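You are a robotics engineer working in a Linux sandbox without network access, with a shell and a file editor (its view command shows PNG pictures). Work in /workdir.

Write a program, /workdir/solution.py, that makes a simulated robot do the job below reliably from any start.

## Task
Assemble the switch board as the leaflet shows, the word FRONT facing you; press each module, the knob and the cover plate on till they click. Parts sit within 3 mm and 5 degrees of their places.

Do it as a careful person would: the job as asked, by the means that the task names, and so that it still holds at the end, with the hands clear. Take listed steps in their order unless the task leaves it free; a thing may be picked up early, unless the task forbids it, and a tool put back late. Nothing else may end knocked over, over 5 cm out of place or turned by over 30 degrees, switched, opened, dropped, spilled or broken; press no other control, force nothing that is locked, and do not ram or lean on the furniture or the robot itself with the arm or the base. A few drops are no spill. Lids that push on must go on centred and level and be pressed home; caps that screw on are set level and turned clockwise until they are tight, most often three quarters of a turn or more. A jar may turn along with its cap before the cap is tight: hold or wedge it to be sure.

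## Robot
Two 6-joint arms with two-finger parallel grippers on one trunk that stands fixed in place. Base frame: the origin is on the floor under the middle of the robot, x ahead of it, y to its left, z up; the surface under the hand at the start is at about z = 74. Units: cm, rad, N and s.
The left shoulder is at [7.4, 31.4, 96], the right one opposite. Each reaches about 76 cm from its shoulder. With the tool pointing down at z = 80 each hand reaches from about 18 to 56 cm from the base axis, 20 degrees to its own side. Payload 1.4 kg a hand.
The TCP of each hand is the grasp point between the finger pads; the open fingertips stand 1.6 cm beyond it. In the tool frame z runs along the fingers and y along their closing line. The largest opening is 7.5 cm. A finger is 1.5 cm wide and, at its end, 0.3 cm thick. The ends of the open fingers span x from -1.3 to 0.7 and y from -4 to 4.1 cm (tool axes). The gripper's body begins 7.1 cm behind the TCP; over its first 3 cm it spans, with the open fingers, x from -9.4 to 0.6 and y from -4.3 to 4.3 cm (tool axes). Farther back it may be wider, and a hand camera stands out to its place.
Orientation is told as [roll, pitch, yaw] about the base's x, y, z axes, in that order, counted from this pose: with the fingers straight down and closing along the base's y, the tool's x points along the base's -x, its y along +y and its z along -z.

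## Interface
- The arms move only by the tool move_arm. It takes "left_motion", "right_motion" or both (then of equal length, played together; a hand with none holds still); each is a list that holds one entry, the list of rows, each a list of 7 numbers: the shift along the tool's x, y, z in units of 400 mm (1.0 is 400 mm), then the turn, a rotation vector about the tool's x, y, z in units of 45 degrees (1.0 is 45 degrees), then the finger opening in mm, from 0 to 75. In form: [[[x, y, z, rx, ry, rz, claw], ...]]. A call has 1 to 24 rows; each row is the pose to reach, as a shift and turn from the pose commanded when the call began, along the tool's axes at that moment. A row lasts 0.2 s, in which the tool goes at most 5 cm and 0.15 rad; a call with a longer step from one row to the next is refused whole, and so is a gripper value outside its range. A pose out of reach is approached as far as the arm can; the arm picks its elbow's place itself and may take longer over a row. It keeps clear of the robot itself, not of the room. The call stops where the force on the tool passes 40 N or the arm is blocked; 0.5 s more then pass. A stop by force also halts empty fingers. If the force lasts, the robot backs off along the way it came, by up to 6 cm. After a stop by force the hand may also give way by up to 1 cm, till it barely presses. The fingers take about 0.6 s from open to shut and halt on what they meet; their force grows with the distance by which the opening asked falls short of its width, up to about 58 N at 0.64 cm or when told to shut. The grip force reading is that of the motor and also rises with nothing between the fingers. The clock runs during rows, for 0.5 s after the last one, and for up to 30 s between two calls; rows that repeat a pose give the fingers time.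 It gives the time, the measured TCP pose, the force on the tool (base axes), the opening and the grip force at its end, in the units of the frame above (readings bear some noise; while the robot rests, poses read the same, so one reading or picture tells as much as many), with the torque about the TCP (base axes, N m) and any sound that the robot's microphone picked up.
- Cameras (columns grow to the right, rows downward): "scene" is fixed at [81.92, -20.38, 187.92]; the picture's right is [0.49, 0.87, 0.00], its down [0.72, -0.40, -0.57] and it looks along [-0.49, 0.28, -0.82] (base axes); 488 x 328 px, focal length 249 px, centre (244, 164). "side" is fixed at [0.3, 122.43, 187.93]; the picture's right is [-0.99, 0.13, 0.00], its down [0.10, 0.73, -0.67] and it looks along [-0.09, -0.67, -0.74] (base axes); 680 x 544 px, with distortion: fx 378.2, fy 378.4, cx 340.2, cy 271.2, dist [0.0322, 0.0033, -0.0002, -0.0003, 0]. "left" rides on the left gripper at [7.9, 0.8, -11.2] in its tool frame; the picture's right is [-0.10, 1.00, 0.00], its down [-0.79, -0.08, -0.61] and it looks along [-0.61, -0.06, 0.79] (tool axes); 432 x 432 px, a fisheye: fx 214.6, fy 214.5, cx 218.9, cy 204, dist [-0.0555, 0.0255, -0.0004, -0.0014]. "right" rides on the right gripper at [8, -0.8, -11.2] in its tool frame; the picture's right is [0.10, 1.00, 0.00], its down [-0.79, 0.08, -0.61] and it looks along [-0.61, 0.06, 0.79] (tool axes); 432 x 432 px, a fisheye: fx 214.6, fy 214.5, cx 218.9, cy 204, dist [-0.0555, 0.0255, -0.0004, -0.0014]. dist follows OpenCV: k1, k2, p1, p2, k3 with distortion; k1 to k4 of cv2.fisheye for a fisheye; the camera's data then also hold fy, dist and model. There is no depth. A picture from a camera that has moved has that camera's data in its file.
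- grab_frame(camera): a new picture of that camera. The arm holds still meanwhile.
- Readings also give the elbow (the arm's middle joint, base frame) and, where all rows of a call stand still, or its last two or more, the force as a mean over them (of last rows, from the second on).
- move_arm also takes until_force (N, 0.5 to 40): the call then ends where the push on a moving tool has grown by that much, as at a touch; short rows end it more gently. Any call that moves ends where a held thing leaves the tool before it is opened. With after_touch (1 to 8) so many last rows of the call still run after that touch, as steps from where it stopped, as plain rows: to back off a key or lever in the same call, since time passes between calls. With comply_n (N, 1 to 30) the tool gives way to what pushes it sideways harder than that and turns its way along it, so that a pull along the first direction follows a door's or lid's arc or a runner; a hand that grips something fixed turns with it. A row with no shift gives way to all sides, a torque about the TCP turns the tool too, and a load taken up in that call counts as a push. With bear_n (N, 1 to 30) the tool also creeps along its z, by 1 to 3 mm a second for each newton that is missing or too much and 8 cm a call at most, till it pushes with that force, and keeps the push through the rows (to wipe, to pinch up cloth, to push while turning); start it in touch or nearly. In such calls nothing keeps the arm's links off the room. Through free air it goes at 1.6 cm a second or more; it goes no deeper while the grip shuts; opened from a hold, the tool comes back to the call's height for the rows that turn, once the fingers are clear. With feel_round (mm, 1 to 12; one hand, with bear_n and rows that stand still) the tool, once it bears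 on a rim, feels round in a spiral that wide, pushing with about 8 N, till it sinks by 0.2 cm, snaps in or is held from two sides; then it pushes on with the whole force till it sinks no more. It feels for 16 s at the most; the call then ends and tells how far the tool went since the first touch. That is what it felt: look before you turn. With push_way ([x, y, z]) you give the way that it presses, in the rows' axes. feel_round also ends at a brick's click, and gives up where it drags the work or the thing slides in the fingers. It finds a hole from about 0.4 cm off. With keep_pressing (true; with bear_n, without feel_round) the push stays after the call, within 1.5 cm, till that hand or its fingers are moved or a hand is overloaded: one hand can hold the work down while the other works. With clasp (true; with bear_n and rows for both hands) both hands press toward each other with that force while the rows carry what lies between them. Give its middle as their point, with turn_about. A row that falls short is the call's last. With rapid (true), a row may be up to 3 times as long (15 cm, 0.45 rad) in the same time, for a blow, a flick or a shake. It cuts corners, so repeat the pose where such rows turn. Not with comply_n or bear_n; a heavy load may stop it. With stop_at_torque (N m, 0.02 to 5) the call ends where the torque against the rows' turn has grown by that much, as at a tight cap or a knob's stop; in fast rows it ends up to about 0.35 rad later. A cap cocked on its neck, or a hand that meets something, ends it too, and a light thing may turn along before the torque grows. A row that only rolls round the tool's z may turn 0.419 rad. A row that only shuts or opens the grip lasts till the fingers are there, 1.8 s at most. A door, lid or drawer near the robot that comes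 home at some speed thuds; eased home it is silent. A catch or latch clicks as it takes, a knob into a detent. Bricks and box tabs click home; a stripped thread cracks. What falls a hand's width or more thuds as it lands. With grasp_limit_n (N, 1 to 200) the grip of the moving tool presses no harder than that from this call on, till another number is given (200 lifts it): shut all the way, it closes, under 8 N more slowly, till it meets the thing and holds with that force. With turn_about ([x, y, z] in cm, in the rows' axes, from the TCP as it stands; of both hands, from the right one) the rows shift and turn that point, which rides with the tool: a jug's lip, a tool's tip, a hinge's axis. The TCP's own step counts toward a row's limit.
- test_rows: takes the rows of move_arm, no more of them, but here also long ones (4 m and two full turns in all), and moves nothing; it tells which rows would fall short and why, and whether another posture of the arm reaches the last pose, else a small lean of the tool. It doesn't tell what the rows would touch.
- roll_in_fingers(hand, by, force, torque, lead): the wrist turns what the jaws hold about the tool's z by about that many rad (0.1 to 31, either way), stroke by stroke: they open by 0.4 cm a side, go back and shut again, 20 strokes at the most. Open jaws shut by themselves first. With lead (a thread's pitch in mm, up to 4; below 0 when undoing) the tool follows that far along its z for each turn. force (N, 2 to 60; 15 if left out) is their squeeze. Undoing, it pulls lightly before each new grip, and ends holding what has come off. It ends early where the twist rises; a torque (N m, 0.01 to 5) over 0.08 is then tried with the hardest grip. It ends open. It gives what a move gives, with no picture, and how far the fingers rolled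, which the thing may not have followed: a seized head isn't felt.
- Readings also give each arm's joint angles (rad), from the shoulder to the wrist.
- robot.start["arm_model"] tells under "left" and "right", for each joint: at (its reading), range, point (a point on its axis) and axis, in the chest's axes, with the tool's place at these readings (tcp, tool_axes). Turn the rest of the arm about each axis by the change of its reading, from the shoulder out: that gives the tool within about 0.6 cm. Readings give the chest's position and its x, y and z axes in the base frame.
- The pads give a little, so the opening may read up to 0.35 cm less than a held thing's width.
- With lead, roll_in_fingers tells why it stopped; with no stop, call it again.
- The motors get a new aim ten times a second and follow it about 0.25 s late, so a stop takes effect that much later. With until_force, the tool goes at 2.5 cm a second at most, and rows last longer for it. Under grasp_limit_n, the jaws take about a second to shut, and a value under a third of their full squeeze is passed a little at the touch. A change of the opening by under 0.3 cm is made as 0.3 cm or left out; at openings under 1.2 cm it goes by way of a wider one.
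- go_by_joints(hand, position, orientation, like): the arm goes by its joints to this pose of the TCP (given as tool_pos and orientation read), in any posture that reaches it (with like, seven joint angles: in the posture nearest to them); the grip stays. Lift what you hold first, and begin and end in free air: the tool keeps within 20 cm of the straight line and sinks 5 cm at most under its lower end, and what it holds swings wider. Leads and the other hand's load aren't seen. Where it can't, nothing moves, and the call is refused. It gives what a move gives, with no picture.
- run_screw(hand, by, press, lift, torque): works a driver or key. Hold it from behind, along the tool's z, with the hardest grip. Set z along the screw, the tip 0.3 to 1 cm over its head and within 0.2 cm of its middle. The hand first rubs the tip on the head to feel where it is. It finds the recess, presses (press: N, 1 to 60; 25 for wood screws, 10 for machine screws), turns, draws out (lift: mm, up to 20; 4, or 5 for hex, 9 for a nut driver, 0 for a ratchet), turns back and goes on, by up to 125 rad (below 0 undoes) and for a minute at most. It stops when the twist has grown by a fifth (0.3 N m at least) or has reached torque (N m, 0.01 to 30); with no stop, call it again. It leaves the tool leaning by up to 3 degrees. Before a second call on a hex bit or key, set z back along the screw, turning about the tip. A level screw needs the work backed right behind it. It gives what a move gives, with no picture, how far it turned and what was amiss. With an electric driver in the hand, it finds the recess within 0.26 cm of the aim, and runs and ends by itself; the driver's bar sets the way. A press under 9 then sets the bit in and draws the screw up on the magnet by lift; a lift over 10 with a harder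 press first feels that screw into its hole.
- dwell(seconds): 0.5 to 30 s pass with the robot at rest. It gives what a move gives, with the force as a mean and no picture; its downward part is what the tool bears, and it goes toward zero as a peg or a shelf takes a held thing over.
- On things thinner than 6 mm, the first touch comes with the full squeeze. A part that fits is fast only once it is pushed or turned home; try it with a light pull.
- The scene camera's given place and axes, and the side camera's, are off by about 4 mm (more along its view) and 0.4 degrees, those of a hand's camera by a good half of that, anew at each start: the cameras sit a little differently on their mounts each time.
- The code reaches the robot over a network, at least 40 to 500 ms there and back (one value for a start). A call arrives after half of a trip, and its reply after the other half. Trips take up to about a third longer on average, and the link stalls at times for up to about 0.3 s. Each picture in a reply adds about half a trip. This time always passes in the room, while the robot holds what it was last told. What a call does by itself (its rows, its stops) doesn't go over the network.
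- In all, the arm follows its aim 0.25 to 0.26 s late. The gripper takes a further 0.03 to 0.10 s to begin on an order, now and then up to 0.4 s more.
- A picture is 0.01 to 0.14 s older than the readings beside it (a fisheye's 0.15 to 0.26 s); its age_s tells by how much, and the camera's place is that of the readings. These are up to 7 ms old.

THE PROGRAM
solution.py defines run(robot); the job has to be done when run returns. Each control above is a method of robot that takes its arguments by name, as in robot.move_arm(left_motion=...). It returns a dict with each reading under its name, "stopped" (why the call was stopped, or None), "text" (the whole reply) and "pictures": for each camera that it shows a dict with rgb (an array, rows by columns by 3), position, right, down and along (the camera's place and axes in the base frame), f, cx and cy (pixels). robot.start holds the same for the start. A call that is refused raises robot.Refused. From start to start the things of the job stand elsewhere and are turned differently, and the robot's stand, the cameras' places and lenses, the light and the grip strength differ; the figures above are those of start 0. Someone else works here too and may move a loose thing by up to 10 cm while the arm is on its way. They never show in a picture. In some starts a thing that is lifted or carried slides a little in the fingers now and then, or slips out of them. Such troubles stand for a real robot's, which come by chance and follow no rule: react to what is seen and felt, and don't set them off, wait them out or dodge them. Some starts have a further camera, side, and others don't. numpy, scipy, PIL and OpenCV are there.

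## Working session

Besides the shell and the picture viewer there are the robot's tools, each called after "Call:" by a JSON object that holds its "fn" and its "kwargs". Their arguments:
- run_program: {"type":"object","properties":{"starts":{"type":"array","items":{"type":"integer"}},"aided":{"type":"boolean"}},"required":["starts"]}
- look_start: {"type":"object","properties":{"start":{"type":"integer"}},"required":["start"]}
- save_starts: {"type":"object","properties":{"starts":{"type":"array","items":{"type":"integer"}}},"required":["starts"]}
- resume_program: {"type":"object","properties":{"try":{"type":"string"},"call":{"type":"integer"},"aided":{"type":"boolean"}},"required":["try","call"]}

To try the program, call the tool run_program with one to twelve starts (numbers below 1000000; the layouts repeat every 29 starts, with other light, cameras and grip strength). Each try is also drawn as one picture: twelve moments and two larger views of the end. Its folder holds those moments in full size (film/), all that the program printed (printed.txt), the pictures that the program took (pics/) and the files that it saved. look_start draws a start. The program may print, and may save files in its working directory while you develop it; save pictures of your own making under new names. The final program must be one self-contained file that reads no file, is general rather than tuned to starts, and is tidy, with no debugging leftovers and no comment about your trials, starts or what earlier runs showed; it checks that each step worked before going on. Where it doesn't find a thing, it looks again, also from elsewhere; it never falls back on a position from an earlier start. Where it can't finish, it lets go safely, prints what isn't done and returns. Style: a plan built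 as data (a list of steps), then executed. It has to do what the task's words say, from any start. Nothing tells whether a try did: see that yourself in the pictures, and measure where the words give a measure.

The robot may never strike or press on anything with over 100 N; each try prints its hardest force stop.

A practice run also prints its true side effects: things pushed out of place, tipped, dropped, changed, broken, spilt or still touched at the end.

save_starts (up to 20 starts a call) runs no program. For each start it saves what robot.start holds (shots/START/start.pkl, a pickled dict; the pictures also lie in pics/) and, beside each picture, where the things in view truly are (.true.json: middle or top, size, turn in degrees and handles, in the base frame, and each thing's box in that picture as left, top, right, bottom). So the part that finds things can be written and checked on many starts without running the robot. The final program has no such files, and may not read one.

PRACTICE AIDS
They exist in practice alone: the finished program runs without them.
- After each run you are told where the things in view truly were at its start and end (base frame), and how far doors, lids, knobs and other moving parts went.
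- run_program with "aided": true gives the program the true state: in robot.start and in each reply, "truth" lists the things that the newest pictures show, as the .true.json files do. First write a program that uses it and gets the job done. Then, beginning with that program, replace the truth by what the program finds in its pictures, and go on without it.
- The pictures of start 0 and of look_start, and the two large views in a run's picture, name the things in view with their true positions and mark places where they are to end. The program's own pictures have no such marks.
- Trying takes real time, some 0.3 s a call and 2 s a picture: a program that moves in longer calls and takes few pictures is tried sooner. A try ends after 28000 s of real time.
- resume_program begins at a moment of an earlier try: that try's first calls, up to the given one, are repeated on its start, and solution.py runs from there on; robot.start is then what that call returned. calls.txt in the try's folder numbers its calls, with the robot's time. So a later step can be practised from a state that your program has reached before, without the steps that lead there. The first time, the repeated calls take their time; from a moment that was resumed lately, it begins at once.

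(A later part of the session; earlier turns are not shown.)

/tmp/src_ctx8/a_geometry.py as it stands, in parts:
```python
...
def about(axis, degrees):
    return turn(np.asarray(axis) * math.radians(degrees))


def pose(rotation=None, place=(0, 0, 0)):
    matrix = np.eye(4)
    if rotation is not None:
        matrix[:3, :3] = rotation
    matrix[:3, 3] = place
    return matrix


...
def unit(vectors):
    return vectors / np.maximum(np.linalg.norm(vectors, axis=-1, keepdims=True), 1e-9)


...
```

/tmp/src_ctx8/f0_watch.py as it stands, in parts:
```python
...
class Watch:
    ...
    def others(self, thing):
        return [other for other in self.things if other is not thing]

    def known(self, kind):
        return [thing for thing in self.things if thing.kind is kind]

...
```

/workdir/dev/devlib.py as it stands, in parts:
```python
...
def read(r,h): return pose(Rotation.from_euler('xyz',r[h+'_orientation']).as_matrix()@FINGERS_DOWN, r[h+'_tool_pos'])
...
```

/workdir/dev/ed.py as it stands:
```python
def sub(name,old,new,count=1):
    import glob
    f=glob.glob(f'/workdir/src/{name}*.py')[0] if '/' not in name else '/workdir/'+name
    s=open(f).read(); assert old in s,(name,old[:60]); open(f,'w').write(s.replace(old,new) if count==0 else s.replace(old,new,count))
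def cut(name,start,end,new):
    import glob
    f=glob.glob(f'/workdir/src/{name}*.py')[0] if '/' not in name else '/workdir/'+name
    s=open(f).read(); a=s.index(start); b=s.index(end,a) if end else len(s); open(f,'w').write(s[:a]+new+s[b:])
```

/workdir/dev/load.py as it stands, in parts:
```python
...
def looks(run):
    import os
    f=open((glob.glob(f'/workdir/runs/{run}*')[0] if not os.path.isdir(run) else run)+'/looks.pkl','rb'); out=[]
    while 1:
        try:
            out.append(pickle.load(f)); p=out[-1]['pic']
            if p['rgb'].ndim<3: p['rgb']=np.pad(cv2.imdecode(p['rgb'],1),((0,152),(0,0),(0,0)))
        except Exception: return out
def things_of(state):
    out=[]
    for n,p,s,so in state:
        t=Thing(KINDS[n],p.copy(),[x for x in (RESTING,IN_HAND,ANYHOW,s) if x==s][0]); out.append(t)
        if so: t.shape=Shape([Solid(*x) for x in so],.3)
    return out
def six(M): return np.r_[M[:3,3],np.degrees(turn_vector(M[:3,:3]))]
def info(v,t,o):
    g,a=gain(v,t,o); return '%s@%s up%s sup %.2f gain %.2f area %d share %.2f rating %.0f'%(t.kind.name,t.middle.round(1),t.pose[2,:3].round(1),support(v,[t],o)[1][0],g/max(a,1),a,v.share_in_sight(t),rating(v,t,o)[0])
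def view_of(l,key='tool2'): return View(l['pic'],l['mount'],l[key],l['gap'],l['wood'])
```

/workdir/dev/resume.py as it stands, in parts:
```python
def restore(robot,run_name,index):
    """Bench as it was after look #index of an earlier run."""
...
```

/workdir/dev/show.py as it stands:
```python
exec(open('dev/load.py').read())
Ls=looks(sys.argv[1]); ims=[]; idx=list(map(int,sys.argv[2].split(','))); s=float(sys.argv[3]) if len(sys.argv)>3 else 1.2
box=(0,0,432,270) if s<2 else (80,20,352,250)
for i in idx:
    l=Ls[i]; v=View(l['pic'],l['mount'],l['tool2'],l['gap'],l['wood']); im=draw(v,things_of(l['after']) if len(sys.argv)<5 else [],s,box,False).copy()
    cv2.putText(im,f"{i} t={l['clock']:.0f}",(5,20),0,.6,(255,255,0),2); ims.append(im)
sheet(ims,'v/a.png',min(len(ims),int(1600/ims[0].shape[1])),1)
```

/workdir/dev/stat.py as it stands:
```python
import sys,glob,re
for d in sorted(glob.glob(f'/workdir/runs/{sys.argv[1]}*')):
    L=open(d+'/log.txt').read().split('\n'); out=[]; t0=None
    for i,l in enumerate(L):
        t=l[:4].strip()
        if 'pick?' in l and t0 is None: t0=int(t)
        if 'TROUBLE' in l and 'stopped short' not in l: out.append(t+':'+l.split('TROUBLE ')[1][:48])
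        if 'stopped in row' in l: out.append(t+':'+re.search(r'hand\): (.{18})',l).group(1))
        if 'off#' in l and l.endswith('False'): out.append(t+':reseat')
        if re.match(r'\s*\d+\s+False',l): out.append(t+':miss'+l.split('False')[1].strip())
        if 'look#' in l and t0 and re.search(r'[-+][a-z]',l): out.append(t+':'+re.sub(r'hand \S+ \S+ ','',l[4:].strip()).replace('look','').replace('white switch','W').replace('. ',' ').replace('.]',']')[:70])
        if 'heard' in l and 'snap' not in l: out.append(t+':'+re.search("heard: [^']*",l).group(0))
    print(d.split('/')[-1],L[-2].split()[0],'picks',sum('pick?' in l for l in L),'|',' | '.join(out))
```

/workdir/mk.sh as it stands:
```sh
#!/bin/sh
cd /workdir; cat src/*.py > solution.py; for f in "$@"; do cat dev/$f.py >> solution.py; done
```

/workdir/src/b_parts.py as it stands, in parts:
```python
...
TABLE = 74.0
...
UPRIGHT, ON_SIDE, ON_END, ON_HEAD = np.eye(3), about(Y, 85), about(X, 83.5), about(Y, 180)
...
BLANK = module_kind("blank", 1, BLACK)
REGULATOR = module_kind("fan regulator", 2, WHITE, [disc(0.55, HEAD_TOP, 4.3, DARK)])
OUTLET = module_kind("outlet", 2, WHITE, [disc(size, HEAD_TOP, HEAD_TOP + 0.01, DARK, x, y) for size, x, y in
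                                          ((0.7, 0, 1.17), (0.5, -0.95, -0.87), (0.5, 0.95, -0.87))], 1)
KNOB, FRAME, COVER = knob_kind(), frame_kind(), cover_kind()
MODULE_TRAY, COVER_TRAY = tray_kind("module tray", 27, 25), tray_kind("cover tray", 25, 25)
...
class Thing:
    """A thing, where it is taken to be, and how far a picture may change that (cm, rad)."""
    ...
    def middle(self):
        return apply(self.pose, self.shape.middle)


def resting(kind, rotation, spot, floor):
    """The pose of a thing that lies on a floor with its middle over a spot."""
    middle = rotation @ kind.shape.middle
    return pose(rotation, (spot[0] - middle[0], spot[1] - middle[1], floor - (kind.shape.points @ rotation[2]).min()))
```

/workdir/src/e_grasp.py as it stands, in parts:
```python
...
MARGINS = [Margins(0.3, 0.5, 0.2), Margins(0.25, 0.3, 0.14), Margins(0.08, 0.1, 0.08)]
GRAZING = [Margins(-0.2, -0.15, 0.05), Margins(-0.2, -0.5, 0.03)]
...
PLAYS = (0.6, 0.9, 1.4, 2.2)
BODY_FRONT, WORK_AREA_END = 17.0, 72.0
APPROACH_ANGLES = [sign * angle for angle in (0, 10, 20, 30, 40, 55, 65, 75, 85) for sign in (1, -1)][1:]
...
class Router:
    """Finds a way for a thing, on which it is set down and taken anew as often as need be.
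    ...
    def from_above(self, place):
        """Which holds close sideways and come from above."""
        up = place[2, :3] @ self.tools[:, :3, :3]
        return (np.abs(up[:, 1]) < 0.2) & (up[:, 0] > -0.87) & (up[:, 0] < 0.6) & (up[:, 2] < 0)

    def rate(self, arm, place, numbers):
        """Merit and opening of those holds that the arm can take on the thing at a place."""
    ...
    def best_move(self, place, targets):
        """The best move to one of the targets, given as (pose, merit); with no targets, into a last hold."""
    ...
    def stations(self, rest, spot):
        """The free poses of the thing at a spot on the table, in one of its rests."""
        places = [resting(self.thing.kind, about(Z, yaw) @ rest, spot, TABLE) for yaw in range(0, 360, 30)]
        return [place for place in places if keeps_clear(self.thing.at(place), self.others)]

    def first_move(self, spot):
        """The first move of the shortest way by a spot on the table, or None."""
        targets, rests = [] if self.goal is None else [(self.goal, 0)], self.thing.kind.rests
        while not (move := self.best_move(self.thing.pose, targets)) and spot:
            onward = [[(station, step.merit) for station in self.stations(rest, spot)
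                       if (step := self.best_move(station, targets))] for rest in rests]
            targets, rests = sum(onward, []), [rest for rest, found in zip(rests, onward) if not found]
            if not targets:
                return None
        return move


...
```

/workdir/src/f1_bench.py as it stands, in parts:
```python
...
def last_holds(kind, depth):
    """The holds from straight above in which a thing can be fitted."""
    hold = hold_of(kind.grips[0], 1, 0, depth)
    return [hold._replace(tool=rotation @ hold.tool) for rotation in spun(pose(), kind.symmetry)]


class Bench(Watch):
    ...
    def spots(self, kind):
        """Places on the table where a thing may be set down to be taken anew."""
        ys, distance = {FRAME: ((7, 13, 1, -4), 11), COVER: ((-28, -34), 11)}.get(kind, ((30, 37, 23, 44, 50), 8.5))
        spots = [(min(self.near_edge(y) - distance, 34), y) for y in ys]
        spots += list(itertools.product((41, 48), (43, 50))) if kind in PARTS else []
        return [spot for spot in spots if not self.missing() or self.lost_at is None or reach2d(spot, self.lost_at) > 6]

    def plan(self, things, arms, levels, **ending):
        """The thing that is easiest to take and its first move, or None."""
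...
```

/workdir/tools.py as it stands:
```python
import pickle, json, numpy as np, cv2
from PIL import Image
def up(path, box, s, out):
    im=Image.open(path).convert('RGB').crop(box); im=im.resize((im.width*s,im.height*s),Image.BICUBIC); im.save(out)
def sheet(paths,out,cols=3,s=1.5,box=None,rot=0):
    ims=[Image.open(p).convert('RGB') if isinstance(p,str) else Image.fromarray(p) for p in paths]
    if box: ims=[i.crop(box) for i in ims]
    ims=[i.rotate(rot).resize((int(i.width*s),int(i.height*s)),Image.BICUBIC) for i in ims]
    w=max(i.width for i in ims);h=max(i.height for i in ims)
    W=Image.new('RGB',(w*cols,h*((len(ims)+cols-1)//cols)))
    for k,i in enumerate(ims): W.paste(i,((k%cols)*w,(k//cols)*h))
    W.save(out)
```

```bash
cd /workdir && python3 dev/stat.py 049; awk '$1>=930' runs/049_start308/log.txt | cut -c1-200 | tail -60
```

```text
049_start300 1091 picks 25 | 57:#10 -pilot light[47 11] | 76:#12 +pilot light[44 15] | 451:miss[4.42, 6.62]
049_start301 1114 picks 24 | 662:reseat
049_start302 1296 picks 25 | 219:#29 -W[32 23] | 223:miss[4.41, 5.92] | 228:#30 +W[32 23] | 343:the held thing lef | 343:the blank slipped out of the fingers | 352:#50 +blank[39 37] | 358:miss[1.56, 4.43] | 627:miss[4.36, 6.66] | 1149:there is no way to take the blank | 1178:there is no way to take the blank | 1206:there is no way to take the blank | 1234:there is no way to take the blank | 1261:there is no way to take the blank | 1287:there is no way to take the blank
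049_start303 1094 picks 22 | 118:reseat | 382:the force on the t | 403:miss[4.4, 6.6] | 552:reseat | 568:reseat | 671:reseat | 770:reseat
049_start304 1441 picks 29 | 359:reseat | 561:miss[4.42, 5.82]
049_start305 1228 picks 27 | 664:miss[4.43, 6.72] | 745:reseat | 966:reseat
049_start306 1240 picks 30 | 44:miss[] | 401:miss[4.37, 6.66] | 488:#89 -pilot light[48 10] +pilot light[49 16] | 488:miss[5.71, 1.55] | 1041:reseat
049_start307 927 picks 21 | 303:miss[4.42, 6.62] | 478:the force on the t | 625:#118 -W[53 50] | 632:miss[4.42, 6.72] | 638:#120 +W[54 50]
049_start308 1310 picks 24 | 619:#115 -W[44 30] +W[48 26] | 619:miss[5.7, 1.56] | 1003:the arm was blocke | 1007:the cover did not click
049_start309 1140 picks 26 | 575:#108 -knob[64 11] +knob[64 11] | 752:reseat | 936:reseat | 977:#186 -knob[64 11] +knob[66 17] | 977:miss[5.7, 1.61]
 940     True 2.91 [-0.03  0.14 -0.17  0.23  1.2   0.24]
1003    call 575 stopped in row 4 (right hand): the arm was blocked (hand on something outside); the commanded pose is now the measured one ['stopped in row 4 (right hand): the arm was blocked (hand o
1003 TROUBLE the right arm was stopped short
1005 press 0 7 [-0.01  0.35 -0.92 -0.08  0.3  -0.08]
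1007 TROUBLE the cover did not click
1007 RECOVER #185 call 578
1009    off#185 [-0.04  0.08  0.96 -3.85  4.44 -0.06] True
1075    call 604 None ["left hand out of reach, approached as far as the arm can: row 5 (row 5: the arm would meet the robot's body; short by 1.0 cm and 0.0 rad)"] [0.1, -0.1, 1.2]
1075 TROUBLE the left arm was stopped short
1075 RECOVER #190 call 604
1077    off#190 [ 0.54 -0.05  0.59 -0.19  3.73 -0.49] True
1131    call 627 None ["left hand out of reach, approached as far as the arm can: row 5 (row 5: the arm would meet the robot's body; short by 1.1 cm and 0.0 rad)"] [0.9, -0.5, 0.1]
1131 TROUBLE the left arm was stopped short
1131 RECOVER #195 call 627
1134    off#195 [ 0.04  0.02  0.05 -0.2   0.05 -0.21] True
1188    call 650 None ["left hand out of reach, approached as far as the arm can: row 5 (row 5: the arm would meet the robot's body; short by 1.2 cm and 0.0 rad)"] [0.3, 0.1, 1.2]
1188 TROUBLE the left arm was stopped short
1188 RECOVER #200 call 650
1190    off#200 [ 0.02  0.11  0.12  0.06 -0.55 -0.3 ] True
1244    call 673 None ["left hand out of reach, approached as far as the arm can: row 4 (row 4: the arm would meet the robot's body; short by 0.5 cm and 0.0 rad)"] [0.1, 0.2, 1.3]
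1244 TROUBLE the left arm was stopped short
1244 RECOVER #205 call 673
1246    off#205 [-0.02  0.14  0.19  0.59 -1.22 -0.26] True
1300    call 696 None ["left hand out of reach, approached as far as the arm can: row 4 (row 4: the arm would meet the robot's body; short by 0.6 cm and 0.0 rad)"] [0.6, 0.6, 0.9]
1300 TROUBLE the left arm was stopped short
1300 RECOVER #210 call 696
1310 END cpu 65
```

```bash
cd /workdir && grep -v "off#\|press\|heard: snap\|True" runs/049_start302/log.txt | cut -c1-150 | sed -n '1,70p'; cat dev/cov2.py
```

```text
   8   look#0 hand 0.0 0.2 +frame[53. -3.] +white switch[43. 24.] +white switch[43. 30.] +white switch[46. 18.] +red switch[54. 17.] +blank[55. 33.] +
  32   look#3 hand 0.3 0.3 +blank[34. 34.]
  39    outline (array([ 52.69, -27.6 ,  76.2 ,   0.  ,   0.  ,  90.15]), (array([363]), array([0.57])))
  39   look#4 hand 0.2 1.1 +cover[ 53. -28.]
  46 pick? frame [52.8 -2.7 76. ] up [0. 0. 1.] left tilt -20 w 1.69 open 3.9 merit 8.2 [31.76  7.  ] #6 call 16
  89 pick? white switch [52.8 24.6 76. ] up [-0. -0.  1.] left tilt 0 w 4.5 open 6.7 merit 6.3 last #13 call 36
 161 MOUNT white switch [-0.06 -0.08  1.46 -0.33  0.5  -0.16] board [ 31.68   6.84 -90.35] #21 call 67
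 161 pick? white switch [46.1 18.2 75.5] up [-1.   0.   0.1] left tilt 0 w 4.5 open 5.9 merit 13.9 [31.21 21.6 ] #22 call 68
 204 pick? white switch [32.1 22.9 75. ] up [-1.  -0.   0.1] left tilt 30 w 4.5 open 6.7 merit 10.9 [32.04 23.  ] #28 call 86
 219   look#29 hand 0.1 0.1 -white switch[32. 23.]
 223     False [4.41, 5.92] 
 228   look#30 hand 0.2 0.4 +white switch[32. 23.]
 228 pick? white switch [31.8 22.8 75. ] up [-1.  -0.   0.1] left tilt 30 w 4.5 open 6.7 merit 10.9 [31.92 23.  ] #31 call 94
 266 pick? white switch [32.2 23.  75.6] up [ 0. -0.  1.] left tilt -0 w 4.5 open 6.7 merit 6.3 last #37 call 111
 322 MOUNT white switch [-0.07 -0.07  1.46 -0.15 -0.01  0.03] board [ 31.54   6.76 -90.01] #45 call 139
 322 pick? blank [34.3 34.6 75.1] up [-1.   0.   0.1] left tilt 30 w 4.5 open 5.9 merit 10.6 [32.01 30.  ] #46 call 140
 343    call 149 stopped in row 8 (left hand): the held thing left the tool; the commanded pose is now the measured one ['stopped in row 8 (left hand)
 343 TROUBLE the left arm was stopped short
 343 RECOVER #49 call 149
 343 TROUBLE the blank slipped out of the fingers
 352   look#50 hand 0.1 0.4 +blank[39. 37.]
 352 pick? blank [38.7 36.9 75.6] up [0. 0. 1.] left tilt -0 w 4.5 open 6.7 merit 6.3 last #51 call 154
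 358     False [1.56, 4.43] 
 358 pick? blank [55.  32.8 75.4] up [-1.   0.   0.1] left tilt 30 w 4.5 open 5.4 merit 10.0 [31.88 30.  ] #52 call 156
 405 pick? blank [32.2 30.1 75.6] up [-0. -0.  1.] left tilt 0 w 4.5 open 6.7 merit 6.3 last #58 call 174
 463 MOUNT blank [ 0.13 -0.17  1.39  0.05 -0.31 -0.08] board [ 31.54   6.77 -89.92] #66 call 203
 463 pick? white switch [43.  31.3 75.4] up [-1.   0.   0.1] left tilt 0 w 3.35 open 5.6 merit 13.8 [32.91 28.6 ] #67 call 204
 500 pick? white switch [32.5 30.1 75. ] up [-1.  -0.   0.1] left tilt 30 w 4.5 open 6.7 merit 11.6 [31.98 30.  ] #73 call 221
 540 pick? white switch [32.5 29.9 75.6] up [ 0. -0.  1.] left tilt -0 w 4.5 open 6.7 merit 6.3 last #79 call 239
 596 MOUNT white switch [ 0.12 -0.13  1.29 -0.07 -0.1  -0.02] board [ 31.49   6.68 -89.79] #87 call 267
 596 pick? fan regulator [61.7 31.  76.6] up [ 0. -0.  1.] left tilt 20 w 4.5 open 6.7 merit 12.1 [32.04 30.  ] #88 call 268
 627     False [4.36, 6.66] 
 627 pick? fan regulator [61.8 30.6 76.6] up [-0.  0.  1.] left tilt 20 w 4.44 open 6.6 merit 12.1 [32.14 30.  ] #93 call 282
 655 pick? fan regulator [32.1 29.8 76.2] up [0. 0. 1.] left tilt -0 w 4.5 open 6.7 merit 6.3 last #99 call 298
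 713 MOUNT fan regulator [ 0.05 -0.01  0.68  0.13 -0.11  0.06] board [ 31.46   6.61 -89.89] #107 call 326
 713 pick? pilot light [44.8 12.6 76. ] up [ 0. -0.  1.] left tilt 0 w 4.5 open 6.7 merit 6.3 last #108 call 327
 767 MOUNT pilot light [-0.02 -0.1   1.36  0.05 -0.07  0.33] board [ 31.51   6.57 -90.07] #116 call 355
 767 pick? red switch [54.3 17.3 75.4] up [-1.  -0.   0.1] left tilt -10 w 4.5 open 6.7 merit 14.7 [32.87 28.6 ] #117 call 356
 798 pick? red switch [32.3 29.8 75. ] up [-1.  -0.   0.1] left tilt 30 w 4.5 open 6.7 merit 11.6 [32.11 30.  ] #123 call 372
 843 pick? red switch [32.3 30.2 75.6] up [ 0. -0.  1.] left tilt -0 w 4.5 open 6.7 merit 6.3 last #129 call 390
 900 MOUNT red switch [ 0.04 -0.07  1.33 -0.09 -0.03  0.2 ] board [ 31.49   6.54 -89.96] #137 call 418
 900 pick? outlet [62.7 23.5 76. ] up [-0. -0.  1.] left tilt -30 w 4.44 open 6.6 merit 12.3 [31.99 30.  ] #138 call 419
 934 pick? outlet [32.1 30.  75.6] up [-0. -0.  1.] left tilt 0 w 4.5 open 6.7 merit 6.3 last #144 call 436
 998 MOUNT outlet [-0.11 -0.13  0.63 -0.71  0.25  0.09] board [ 31.39   6.58 -89.96] #152 call 467
 998 pick? white switch [43.  23.9 75.5] up [-1.   0.   0.1] left tilt -1 w 4.5 open 6.7 merit 13.8 [32.05 31.62] #153 call 468
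1031 pick? white switch [32.2 29.8 75. ] up [-1.  -0.   0.1] left tilt 30 w 4.5 open 6.7 merit 11.6 [31.95 30.  ] #160 call 486
1063 pick? white switch [32.  30.1 75.6] up [0. 0. 1.] left tilt -0 w 4.5 open 6.7 merit 6.3 last #166 call 503
1121 MOUNT white switch [ 0.02 -0.06  1.41  0.1  -0.05  0.11] board [ 31.46   6.45 -89.76] #174 call 531
1149 TROUBLE there is no way to take the blank
1149 RECOVER #177 call 537
1178 TROUBLE there is no way to take the blank
1178 RECOVER #180 call 543
1206 TROUBLE there is no way to take the blank
1206 RECOVER #183 call 549
1234 TROUBLE there is no way to take the blank
1234 RECOVER #186 call 555
1261 TROUBLE there is no way to take the blank
1261 RECOVER #189 call 561
1287 TROUBLE there is no way to take the blank
1287 RECOVER #192 call 567
1296 END cpu 167
exec(open('dev/load.py').read())
for run in sys.argv[1:]:
  for d in sorted(glob.glob('/workdir/runs/'+run+'*')):
    Ls=looks(d); print(d[-12:])
    for i,l in enumerate(Ls):
        T={n:(p,s) for n,p,s,so in l['after']}
        if 'cover' in T and 'frame' in T and T['cover'][1]==IN_HAND:
            M=inverse(T['frame'][0]@PLAN[-1].place)@T['cover'][0]
            if abs(M[0,3])<2 and abs(M[1,3])<2:
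                c=np.array([-7,6.3,0]); tip=apply(inverse(T['cover'][0])@l['tool2'],(0,0,FINGERTIP))
                print('  #%d'%i,'corner',(apply(M,c)-c).round(2),'rot',six(M)[3:].round(1),'tip',tip.round(2))
```

View /workdir/runs/049_start302/film.png

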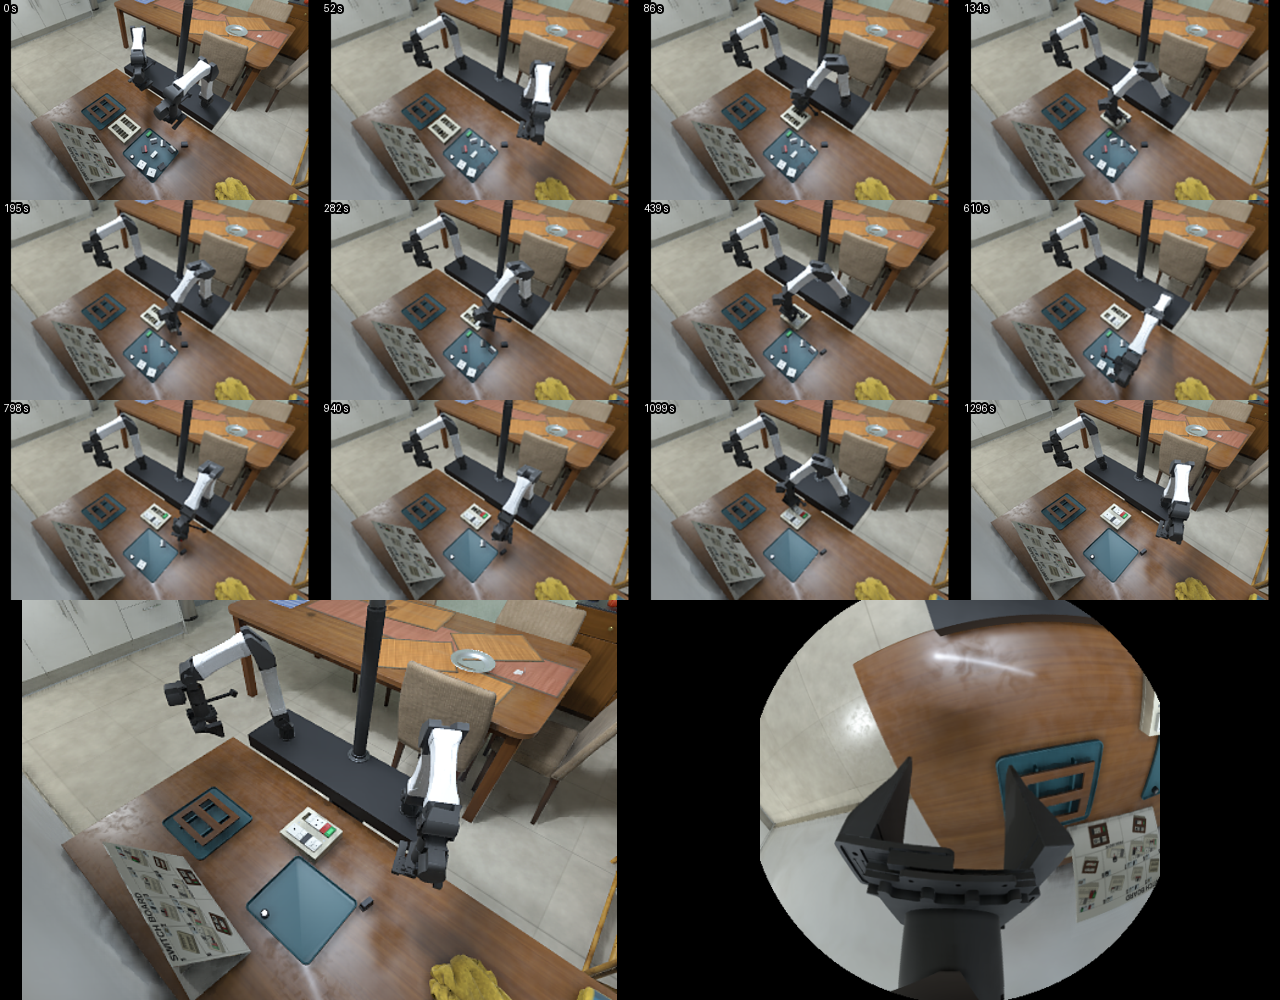

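```bash
cd /workdir && python3 - <<'E'
exec(open('dev/load.py').read())
np.set_printoptions(suppress=True,precision=2)
Ls=looks('049_start302')
for i in (49,50,51,52,60,80,100,175,176,177,178,192):
    l=Ls[i]; v=view_of(l); T=things_of(l['after'])
    for t in T:
        if t.kind is BLANK and t.middle[0]<45 and t.middle[1]>33: print(i,info(v,t,[o for o in T if o is not t]),six(t.pose),t.slack)
print([six(t.pose) for t in T if t.kind is MODULE_TRAY])
E
python3 dev/show.py 049_start302 50,51,175,176,177,178 1.2
```

```text
50 blank@[38.7 36.9 75.6] up[0. 0. 1.] sup 0.38 gain 2.44 area 622 share 0.86 rating 728 [38.66 36.89 74.    0.   -0.   79.18] (0.8, 0.8, 0.03, 0.003, 0.003, 0.15)
51 blank@[38.7 36.9 75.6] up[ 0. -0.  1.] sup 0.34 gain 1.93 area 1671 share 1.00 rating 1429 [38.66 36.87 74.    0.02 -0.03 78.58] (0.8, 0.8, 0.03, 0.003, 0.003, 0.15)
52 blank@[39.1 37.1 75.6] up[-0.  0. -1.] sup 0.45 gain 2.70 area 774 share 1.00 rating 860 [  39.13   37.15   77.24 -115.25  138.23    0.07] (0.8, 0.8, 0.03, 0.003, 0.003, 0.15)
60 blank@[39.  37.3 75.6] up[-0.  0. -1.] sup 0.41 gain 2.90 area 2044 share 1.00 rating 2270 [  39.04   37.35   77.23 -113.06  140.01    0.05] (0.8, 0.8, 0.03, 0.003, 0.003, 0.15)
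80 blank@[39.  37.3 75.6] up[-0. -0. -1.] sup 0.41 gain 2.99 area 1509 share 1.00 rating 1732 [  39.03   37.33   77.21 -112.79  140.18    0.08] (0.8, 0.8, 0.03, 0.003, 0.003, 0.15)
100 blank@[38.9 37.1 75.6] up[-0. -0. -1.] sup 0.45 gain 2.77 area 194 share 0.19 rating 222 [  38.85   37.06   77.2  -112.08  140.72    0.1 ] (0.8, 0.8, 0.03, 0.003, 0.003, 0.15)
175 blank@[39.  37.1 75.5] up[-0. -0. -1.] sup 0.52 gain 2.66 area 811 share 1.00 rating 998 [  39.03   37.05   77.16 -114.05  138.83    0.18] (0.8, 0.8, 0.03, 0.003, 0.003, 0.15)
176 blank@[39.  37.1 75.5] up[-0. -0. -1.] sup 0.00 gain 0.00 area 0 share 0.00 rating 0 [  39.03   37.05   77.16 -114.05  138.83    0.18] (0.8, 0.8, 0.03, 0.003, 0.003, 0.15)
177 blank@[39.  37.1 75.5] up[-0. -0. -1.] sup 0.00 gain 0.00 area 0 share 0.00 rating 0 [  39.03   37.05   77.16 -114.05  138.83    0.18] (0.8, 0.8, 0.03, 0.003, 0.003, 0.15)
178 blank@[39.  37.  75.5] up[-0. -0. -1.] sup 0.52 gain 2.63 area 826 share 1.00 rating 1014 [  39.02   36.98   77.16 -113.88  138.94    0.21] (0.8, 0.8, 0.03, 0.003, 0.003, 0.15)
192 blank@[39.  37.1 75.5] up[-0. -0. -1.] sup 0.00 gain 0.00 area 0 share 0.00 rating 0 [  38.99   37.05   77.15 -113.7   138.99    0.29] (0.8, 0.8, 0.03, 0.003, 0.003, 0.15)
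[array([52.72, 21.38, 73.86,  0.44, -0.08, 90.38])]
```

View /workdir/v/a.png

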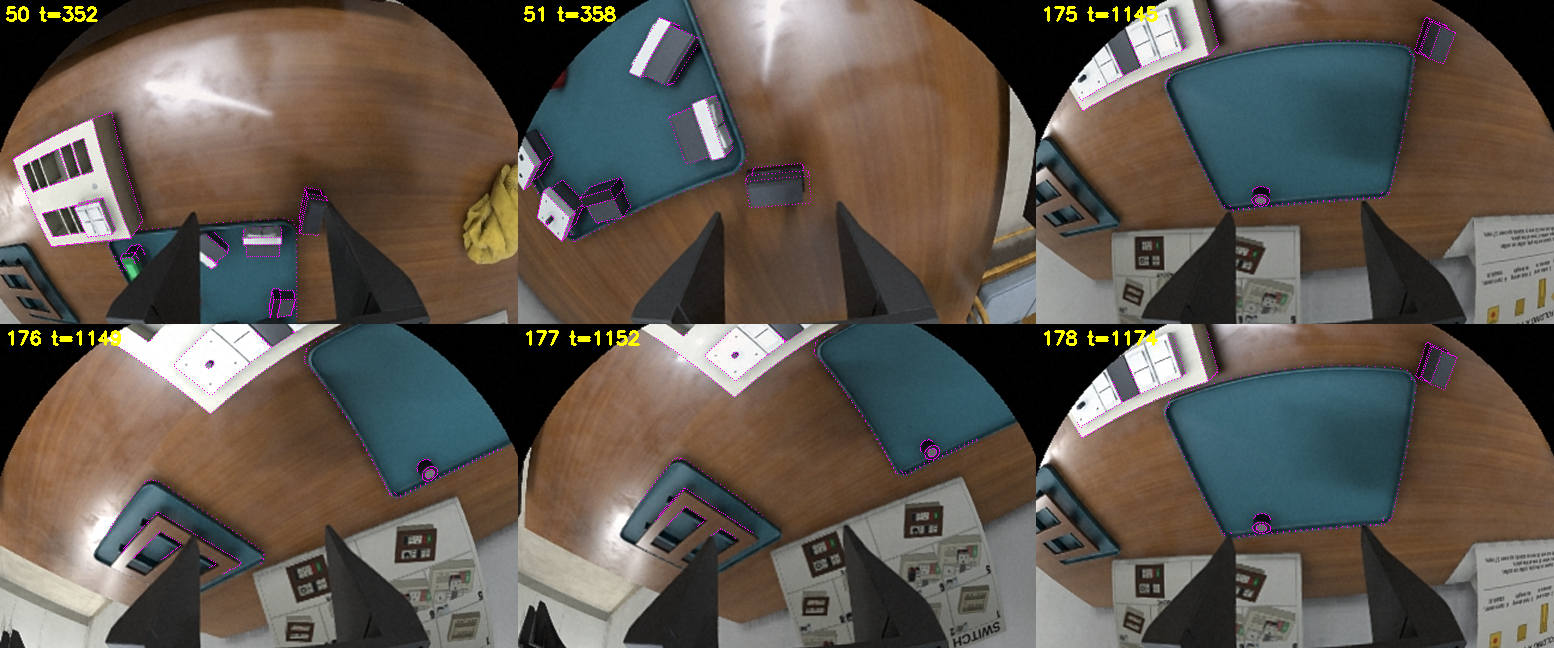

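```bash
cd /workdir && cat > dev/bench.py <<'E'
exec(open('dev/load.py').read())
import time
np.set_printoptions(suppress=True,precision=2,linewidth=200)
exec(open('dev/resume.py').read())
class Fake:
    start=pickle.load(open('/workdir/shots/1/start.pkl','rb'))
def bench_at(run,i): return restore(Fake(),run,i)
E
python3 - <<'E'
exec(open('dev/bench.py').read())
B=bench_at('049_start302',175); t=B.known(BLANK)[0]
print(B.spots(BLANK))
for m in MARGINS+GRAZING:
    R=Router(t,B.others(t),[B.left,B.right],m,[],last_holds=last_holds(BLANK,.8))
    r=R.rate(B.left,t.pose,np.flatnonzero(R.from_above(t.pose)))
    print(m,len(r),sorted({(R.holds[n].width,round(math.degrees(math.asin((t.pose@R.tools[n])[2,0])))) for n in r}))
for m in MARGINS:
  R=Router(t,B.others(t),[B.left,B.right],m,[],last_holds=last_holds(BLANK,.8))
  for spot in B.spots(BLANK):
    targets,rests=[],BLANK.rests; out=[]
    while True:
        onward=[[(s,st.merit) for s in R.stations(rest,spot) if (st:=R.best_move(s,targets))] for rest in rests]
        out.append([len(o) for o in onward])
        targets,rests=sum(onward,[]),[r for r,f in zip(rests,onward) if not f]
        if not targets: break
    print(m.joints,np.round(spot,1),out)
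E
```

```text
[(np.float64(31.822157927643445), 30), (np.float64(31.822157927643445), 37), (np.float64(31.824755011026504), 23), (np.float64(31.82307662591787), 44), (34, 50), (41, 43), (41, 50), (48, 43), (48, 50)]
Margins(floor=0.3, things=0.5, joints=0.2) 0 []
Margins(floor=0.25, things=0.3, joints=0.14) 0 []
Margins(floor=0.08, things=0.1, joints=0.08) 0 []
Margins(floor=-0.2, things=-0.15, joints=0.05) 0 []
Margins(floor=-0.2, things=-0.5, joints=0.03) 0 []
0.2 [31.8 30. ] [[0, 0, 0, 0, 0, 0]]
0.2 [31.8 37. ] [[0, 0, 0, 0, 0, 0]]
0.2 [31.8 23. ] [[0, 0, 0, 0, 0, 0]]
0.2 [31.8 44. ] [[0, 0, 0, 0, 0, 0]]
0.2 [34 50] [[0, 0, 0, 0, 0, 0]]
0.2 [41 43] [[0, 0, 0, 0, 0, 0]]
0.2 [41 50] [[0, 0, 0, 0, 0, 0]]
0.2 [48 43] [[0, 0, 0, 0, 0, 0]]
0.2 [48 50] [[0, 0, 0, 0, 0, 0]]
0.14 [31.8 30. ] [[0, 0, 0, 0, 0, 0]]
0.14 [31.8 37. ] [[0, 0, 0, 0, 0, 0]]
0.14 [31.8 23. ] [[0, 0, 0, 0, 0, 0]]
0.14 [31.8 44. ] [[0, 0, 0, 0, 0, 0]]
0.14 [34 50] [[2, 0, 0, 0, 0, 0], [0, 0, 0, 0, 0]]
0.14 [41 43] [[0, 0, 0, 0, 0, 0]]
0.14 [41 50] [[0, 0, 0, 0, 0, 0]]
0.14 [48 43] [[2, 0, 0, 0, 0, 0], [0, 0, 1, 1, 0], [0, 0, 0]]
0.14 [48 50] [[2, 0, 0, 0, 0, 0], [0, 0, 0, 0, 0]]
0.08 [31.8 30. ] [[4, 0, 0, 0, 0, 0], [0, 0, 1, 1, 0], [0, 0, 0]]
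0.08 [31.8 37. ] [[4, 0, 0, 0, 0, 0], [0, 0, 0, 0, 0]]
0.08 [31.8 23. ] [[4, 0, 0, 0, 0, 0], [0, 0, 0, 0, 0]]
0.08 [31.8 44. ] [[2, 0, 0, 0, 0, 0], [0, 0, 0, 0, 0]]
0.08 [34 50] [[2, 0, 0, 0, 0, 0], [0, 0, 0, 0, 0]]
0.08 [41 43] [[0, 0, 0, 0, 0, 0]]
0.08 [41 50] [[0, 0, 0, 0, 0, 0]]
0.08 [48 43] [[2, 0, 0, 0, 0, 0], [0, 0, 1, 1, 0], [0, 0, 0]]
0.08 [48 50] [[2, 0, 0, 0, 0, 0], [0, 0, 1, 1, 0], [0, 0, 0]]
```

```bash
cd /workdir && cat >> dev/bench.py <<'E'
def bench_at(run,i):
    B=restore(Fake(),run,i); B.left.local_error=B.right.local_error=None; return B
E
cat > /tmp/t.py <<'E'
exec(open('dev/bench.py').read())
B=bench_at('049_start302',175); t=B.known(BLANK)[0]
for m in MARGINS+GRAZING:
    R=Router(t,B.others(t),[B.left,B.right],m,[],last_holds=last_holds(BLANK,.8))
    r=R.rate(B.left,t.pose,np.flatnonzero(R.from_above(t.pose)))
    print(m,len(r),sorted({(R.holds[n].width,round(math.degrees(math.asin((t.pose@R.tools[n])[2,0])))) for n in r}))
for m in MARGINS:
  R=Router(t,B.others(t),[B.left,B.right],m,[],last_holds=last_holds(BLANK,.8))
  for spot in B.spots(BLANK):
    targets,rests=[],BLANK.rests; out=[]
    while True:
        onward=[[(s,st.merit) for s in R.stations(rest,spot) if (st:=R.best_move(s,targets))] for rest in rests]
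        out.append([len(o) for o in onward])
        targets,rests=sum(onward,[]),[r for r,f in zip(rests,onward) if not f]
        if not targets: break
    print(m.joints,np.round(spot,1),out)
E
python3 /tmp/t.py
```

```text
Margins(floor=0.3, things=0.5, joints=0.2) 3 [(4.5, 0), (4.5, 10), (4.5, 20)]
Margins(floor=0.25, things=0.3, joints=0.14) 4 [(4.5, -10), (4.5, 0), (4.5, 10), (4.5, 20)]
Margins(floor=0.08, things=0.1, joints=0.08) 8 [(4.5, -20), (4.5, -10), (4.5, 0), (4.5, 10), (4.5, 20), (4.5, 30)]
Margins(floor=-0.2, things=-0.15, joints=0.05) 15 [(2.19, 0), (4.5, -40), (4.5, -30), (4.5, -20), (4.5, -10), (4.5, 0), (4.5, 10), (4.5, 20), (4.5, 30)]
Margins(floor=-0.2, things=-0.5, joints=0.03) 15 [(2.19, 0), (4.5, -40), (4.5, -30), (4.5, -20), (4.5, -10), (4.5, 0), (4.5, 10), (4.5, 20), (4.5, 30)]
0.2 [31.8 30. ] [[12, 0, 0, 0, 0, 0], [9, 9, 9, 9, 0], [0]]
0.2 [31.8 37. ] [[12, 0, 0, 0, 0, 0], [10, 10, 10, 10, 0], [0]]
0.2 [31.8 23. ] [[12, 0, 0, 0, 0, 0], [5, 5, 5, 5, 0], [0]]
0.2 [31.8 44. ] [[12, 0, 0, 0, 0, 0], [9, 9, 9, 9, 0], [0]]
0.2 [34 50] [[12, 0, 0, 0, 0, 0], [6, 6, 7, 7, 0], [0]]
0.2 [41 43] [[12, 0, 0, 0, 0, 0], [4, 4, 8, 8, 0], [0]]
0.2 [41 50] [[12, 0, 0, 0, 0, 0], [4, 4, 7, 7, 0], [0]]
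0.2 [48 43] [[12, 0, 0, 0, 0, 0], [3, 3, 6, 6, 0], [0]]
0.2 [48 50] [[12, 0, 0, 0, 0, 0], [3, 3, 6, 6, 0], [0]]
0.14 [31.8 30. ] [[12, 0, 0, 0, 0, 0], [9, 9, 9, 9, 0], [0]]
0.14 [31.8 37. ] [[12, 0, 0, 0, 0, 0], [10, 10, 10, 10, 0], [0]]
0.14 [31.8 23. ] [[12, 0, 0, 0, 0, 0], [5, 5, 7, 7, 0], [0]]
0.14 [31.8 44. ] [[12, 0, 0, 0, 0, 0], [9, 9, 9, 9, 0], [0]]
0.14 [34 50] [[12, 0, 0, 0, 0, 0], [7, 7, 9, 9, 0], [0]]
0.14 [41 43] [[12, 0, 0, 0, 0, 0], [5, 5, 9, 9, 0], [0]]
0.14 [41 50] [[12, 0, 0, 0, 0, 0], [5, 5, 8, 8, 0], [0]]
0.14 [48 43] [[12, 0, 0, 0, 0, 0], [4, 4, 7, 7, 0], [0]]
0.14 [48 50] [[12, 0, 0, 0, 0, 0], [4, 4, 6, 6, 0], [0]]
0.08 [31.8 30. ] [[12, 0, 0, 0, 0, 0], [9, 9, 9, 9, 0], [0]]
0.08 [31.8 37. ] [[12, 0, 0, 0, 0, 0], [10, 10, 10, 10, 0], [0]]
0.08 [31.8 23. ] [[12, 0, 0, 0, 0, 0], [5, 5, 7, 7, 0], [0]]
0.08 [31.8 44. ] [[12, 0, 0, 0, 0, 0], [9, 9, 10, 10, 0], [0]]
0.08 [34 50] [[12, 0, 0, 0, 0, 0], [7, 7, 9, 9, 0], [0]]
0.08 [41 43] [[12, 0, 0, 0, 0, 0], [6, 6, 9, 9, 0], [0]]
0.08 [41 50] [[12, 0, 0, 0, 0, 0], [6, 6, 9, 9, 0], [0]]
0.08 [48 43] [[12, 0, 0, 0, 0, 0], [4, 4, 7, 7, 0], [0]]
0.08 [48 50] [[12, 0, 0, 0, 0, 0], [4, 4, 7, 7, 0], [0]]
```

```bash
cd /workdir && cat > /tmp/t.py <<'E'
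exec(open('dev/bench.py').read())
B=bench_at('049_start302',175)
APPROACH_ANGLES[:]=range(-90,90,5)
Router.from_above=lambda self,place:(lambda up:(np.abs(up[:,1])<0.2)&(up[:,2]<0.1))(place[2,:3]@self.tools[:,:3,:3])
for kind in (BLANK,OUTLET,REGULATOR,KNOB):
  t=Thing(kind,pose())
  for m in MARGINS[::2]:
    R=Router(t,[x for x in B.things if x.kind is not BLANK],[B.left],m,[])
    for k,rest in enumerate(kind.rests):
        if kind is not KNOB and k in (2,4): continue
        out={}
        for s in R.stations(rest,(32,30)):
            for n in R.rate(B.left,s,np.flatnonzero(R.from_above(s))):
                T=s@R.tools[n]; out.setdefault(round(R.holds[n].width,2),set()).add(round(math.degrees(math.atan2(T[2,0],-T[2,2]))))
        print(kind.name,m.floor,k,{w:(min(a),max(a)) for w,a in out.items()})
E
python3 /tmp/t.py
```

```text
blank 0.3 0 {4.5: (-55, 50), 2.19: (-55, 45)}
blank 0.3 1 {4.5: (-50, 40), 3.35: (-45, 40)}
blank 0.3 3 {2.19: (-54, 47), 3.35: (-55, 45)}
blank 0.3 5 {4.5: (-20, 30)}
blank 0.08 0 {4.5: (-55, 50), 2.19: (-55, 50)}
blank 0.08 1 {4.5: (-50, 45), 3.35: (-50, 40)}
blank 0.08 3 {2.19: (-54, 48), 3.35: (-55, 45)}
blank 0.08 5 {4.5: (-40, 40)}
outlet 0.3 0 {4.5: (-55, 50), 4.44: (-55, 45)}
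outlet 0.3 1 {4.5: (-55, 45), 3.35: (-55, 45)}
outlet 0.3 3 {4.44: (-54, 47), 3.35: (-55, 45)}
outlet 0.3 5 {4.5: (-25, 30)}
outlet 0.08 0 {4.5: (-55, 50), 4.44: (-55, 50)}
outlet 0.08 1 {4.5: (-55, 50), 3.35: (-55, 45)}
outlet 0.08 3 {4.44: (-54, 48), 3.35: (-55, 45)}
outlet 0.08 5 {4.5: (-40, 40)}
fan regulator 0.3 0 {4.5: (-55, 50), 4.44: (-55, 45)}
fan regulator 0.3 1 {4.5: (-55, 45)}
fan regulator 0.3 3 {4.44: (-54, 47)}
fan regulator 0.3 5 {4.5: (-50, 45), 4.44: (-50, 40)}
fan regulator 0.08 0 {4.5: (-55, 50), 4.44: (-55, 50)}
fan regulator 0.08 1 {4.5: (-55, 50), 3.35: (-55, 45)}
fan regulator 0.08 3 {4.44: (-54, 48), 3.35: (-55, 45)}
fan regulator 0.08 5 {4.5: (-50, 45), 4.44: (-50, 45)}
knob 0.3 0 {2.7: (-50, 40)}
knob 0.3 1 {2.7: (-50, 45), 1.7: (-50, 40)}
knob 0.3 2 {2.7: (-50, 40)}
knob 0.08 0 {2.7: (-50, 45)}
knob 0.08 1 {2.7: (-55, 45), 1.7: (-50, 40)}
knob 0.08 2 {2.7: (-50, 45)}
```

```bash
cd /workdir && python3 - <<'E'
exec(open('/workdir/dev/ed.py').read())
sub('e_','''BODY_FRONT, WORK''','''TOPPLING = [about(axis, 100) for axis in (X, -X, Y, -Y)]
BODY_FRONT, WORK''')
sub('e_','''        """The first move of the shortest way by a spot on the table, or None."""
        targets, rests = [] if self.goal is None else [(self.goal, 0)], self.thing.kind.rests
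''','''        """The first move of the shortest way by a spot on the table, or None; a part on its head is toppled."""
        targets = [] if self.goal is None else [(self.goal, 0)]
        rests = self.thing.kind.rests + (TOPPLING if self.thing.pose[2, 2] < -0.9 else [])
''')
E
cat > /tmp/t.py <<'E'
exec(open('dev/bench.py').read())
B=bench_at('049_start302',175); t=B.known(BLANK)[0]
for kind in (BLANK,OUTLET,KNOB):
  t.kind=kind; t.shape=kind.shape; t.pose=resting(kind,about(Z,80)@ON_HEAD,(38.5,38),TABLE)
  for k in range(6):
    t0=time.time(); p=B.plan([t],[B.left,B.right],MARGINS,last_holds=last_holds(kind,.8 if kind is not KNOB else .3))
    if not p: print('none'); break
    m=p[1]; tl=lambda T:round(math.degrees(math.atan2(T[2,0],-T[2,2])))
    print(kind.name,'%.1fs'%(time.time()-t0),m.hold.width,tl(t.pose@m.hold.tool),m.target is not None and (tl(m.target@m.hold.tool),m.target[2,:3],m.target[:2,3]))
    if m.target is None: break
    t.pose=m.target
    if -0.3<t.pose[2,2]<-0.1:
        a=unit(np.cross(Z,t.pose[:3,2])); t.pose=resting(kind,about(a,-15 if kind is not KNOB else -10)@t.pose[:3,:3],t.middle,TABLE)
E
python3 /tmp/t.py; sed -i 's/c=np.array(\[-7,6.3,0\])/c=np.array([-6.87,6.22,0])/; s/,.tip.,tip.round(2))/,"x0 %.2f"%apply(M,-4*Y)[0])/' dev/cov2.py; python3 dev/cov2.py 049_start308 042_start224
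```

```text
blank 5.2s 4.5 30 (-50, array([-0.98,  0.  , -0.17]), array([31.02, 31.39]))
blank 0.0s 4.5 30 (-55, array([0., 0., 1.]), array([31.82, 30.  ]))
blank 0.0s 4.5 0 False
outlet 4.7s 4.5 30 (-50, array([-0.98,  0.  , -0.17]), array([31.02, 31.39]))
outlet 0.0s 4.5 30 (-55, array([0., 0., 1.]), array([31.82, 30.  ]))
outlet 0.0s 4.5 0 False
none
049_start308
  #178 corner [-0.44 -0.26  3.76] rot [ 0.5 -0.5 -0.3] x0 -0.49
  #179 corner [-0.79  0.9   2.49] rot [-11.7  -3.7  -0.5] x0 -0.95
  #180 corner [-0.29  0.65  1.97] rot [-12.   -5.3  -0.7] x0 -0.54
  #181 corner [-0.37  0.55  1.43] rot [-11.9  -5.1  -0.2] x0 -0.53
  #182 corner [ 0.07 -0.08  0.54] rot [-11.    0.4   0. ] x0 0.08
  #183 corner [-0.03 -0.1   0.28] rot [-11.2  -0.3   0.1] x0 -0.02
042_start224
  #204 corner [-0.09 -0.2   4.09] rot [0.2 0.7 0. ] x0 -0.09
  #205 corner [-1.01  0.68  2.86] rot [-11.7  -3.9  -0.2] x0 -1.14
  #206 corner [-0.54  0.54  2.  ] rot [-12.2  -4.9  -0.5] x0 -0.75
  #207 corner [-0.67  0.4   1.45] rot [-12.   -4.8  -0.5] x0 -0.88
  #208 corner [-0.13 -0.1   0.42] rot [-11.3   0.1   0.2] x0 -0.09
  #209 corner [-0.06 -0.1   0.34] rot [-10.8   0.2   0.2] x0 -0.03
```

```bash
cd /workdir && python3 - <<'E'
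exec(open('dev/load.py').read())
print(looks('049_start308')[183]['call'],looks('042_start224')[209]['call'])
E
sed -n '560,576p' runs/049_start308/calls.txt | tr '\n' ';'; cat > dev/x7.py <<'E'

def run(robot):
    r=robot.grab_frame(camera='right'); T=r['truth']
    print('tool',robot.start['right_tool_pos'],robot.start['right_orientation'],robot.start['right_finger_gap'],robot.start['right_ft_force'])
    for t in T:
        if 'cover plate' in t['name'] or 'frame' in t['name']: print({k:v for k,v in t.items() if k not in ('box','size','handles')})
    cv2.imwrite('p.png',r['pictures']['right']['rgb'][:,:,::-1])
E
./mk.sh x7; python3 dev/show.py 049_start308 183,184,185 2 raw
```

```text
563 632
560 978.8 s move_arm;561 978.8 s grab_frame;562 982.2 s move_arm;563 982.3 s grab_frame;564 983.6 s move_arm;565 985.1 s move_arm;566 987.1 s move_arm;567 988.7 s move_arm;568 992.7 s move_arm;569 994.5 s move_arm;570 996.3 s move_arm;571 997.9 s move_arm;572 999.3 s move_arm;573 1000.7 s move_arm;574 1002.1 s move_arm;575 1003.4 s move_arm;576 1004.8 s move_arm;
```

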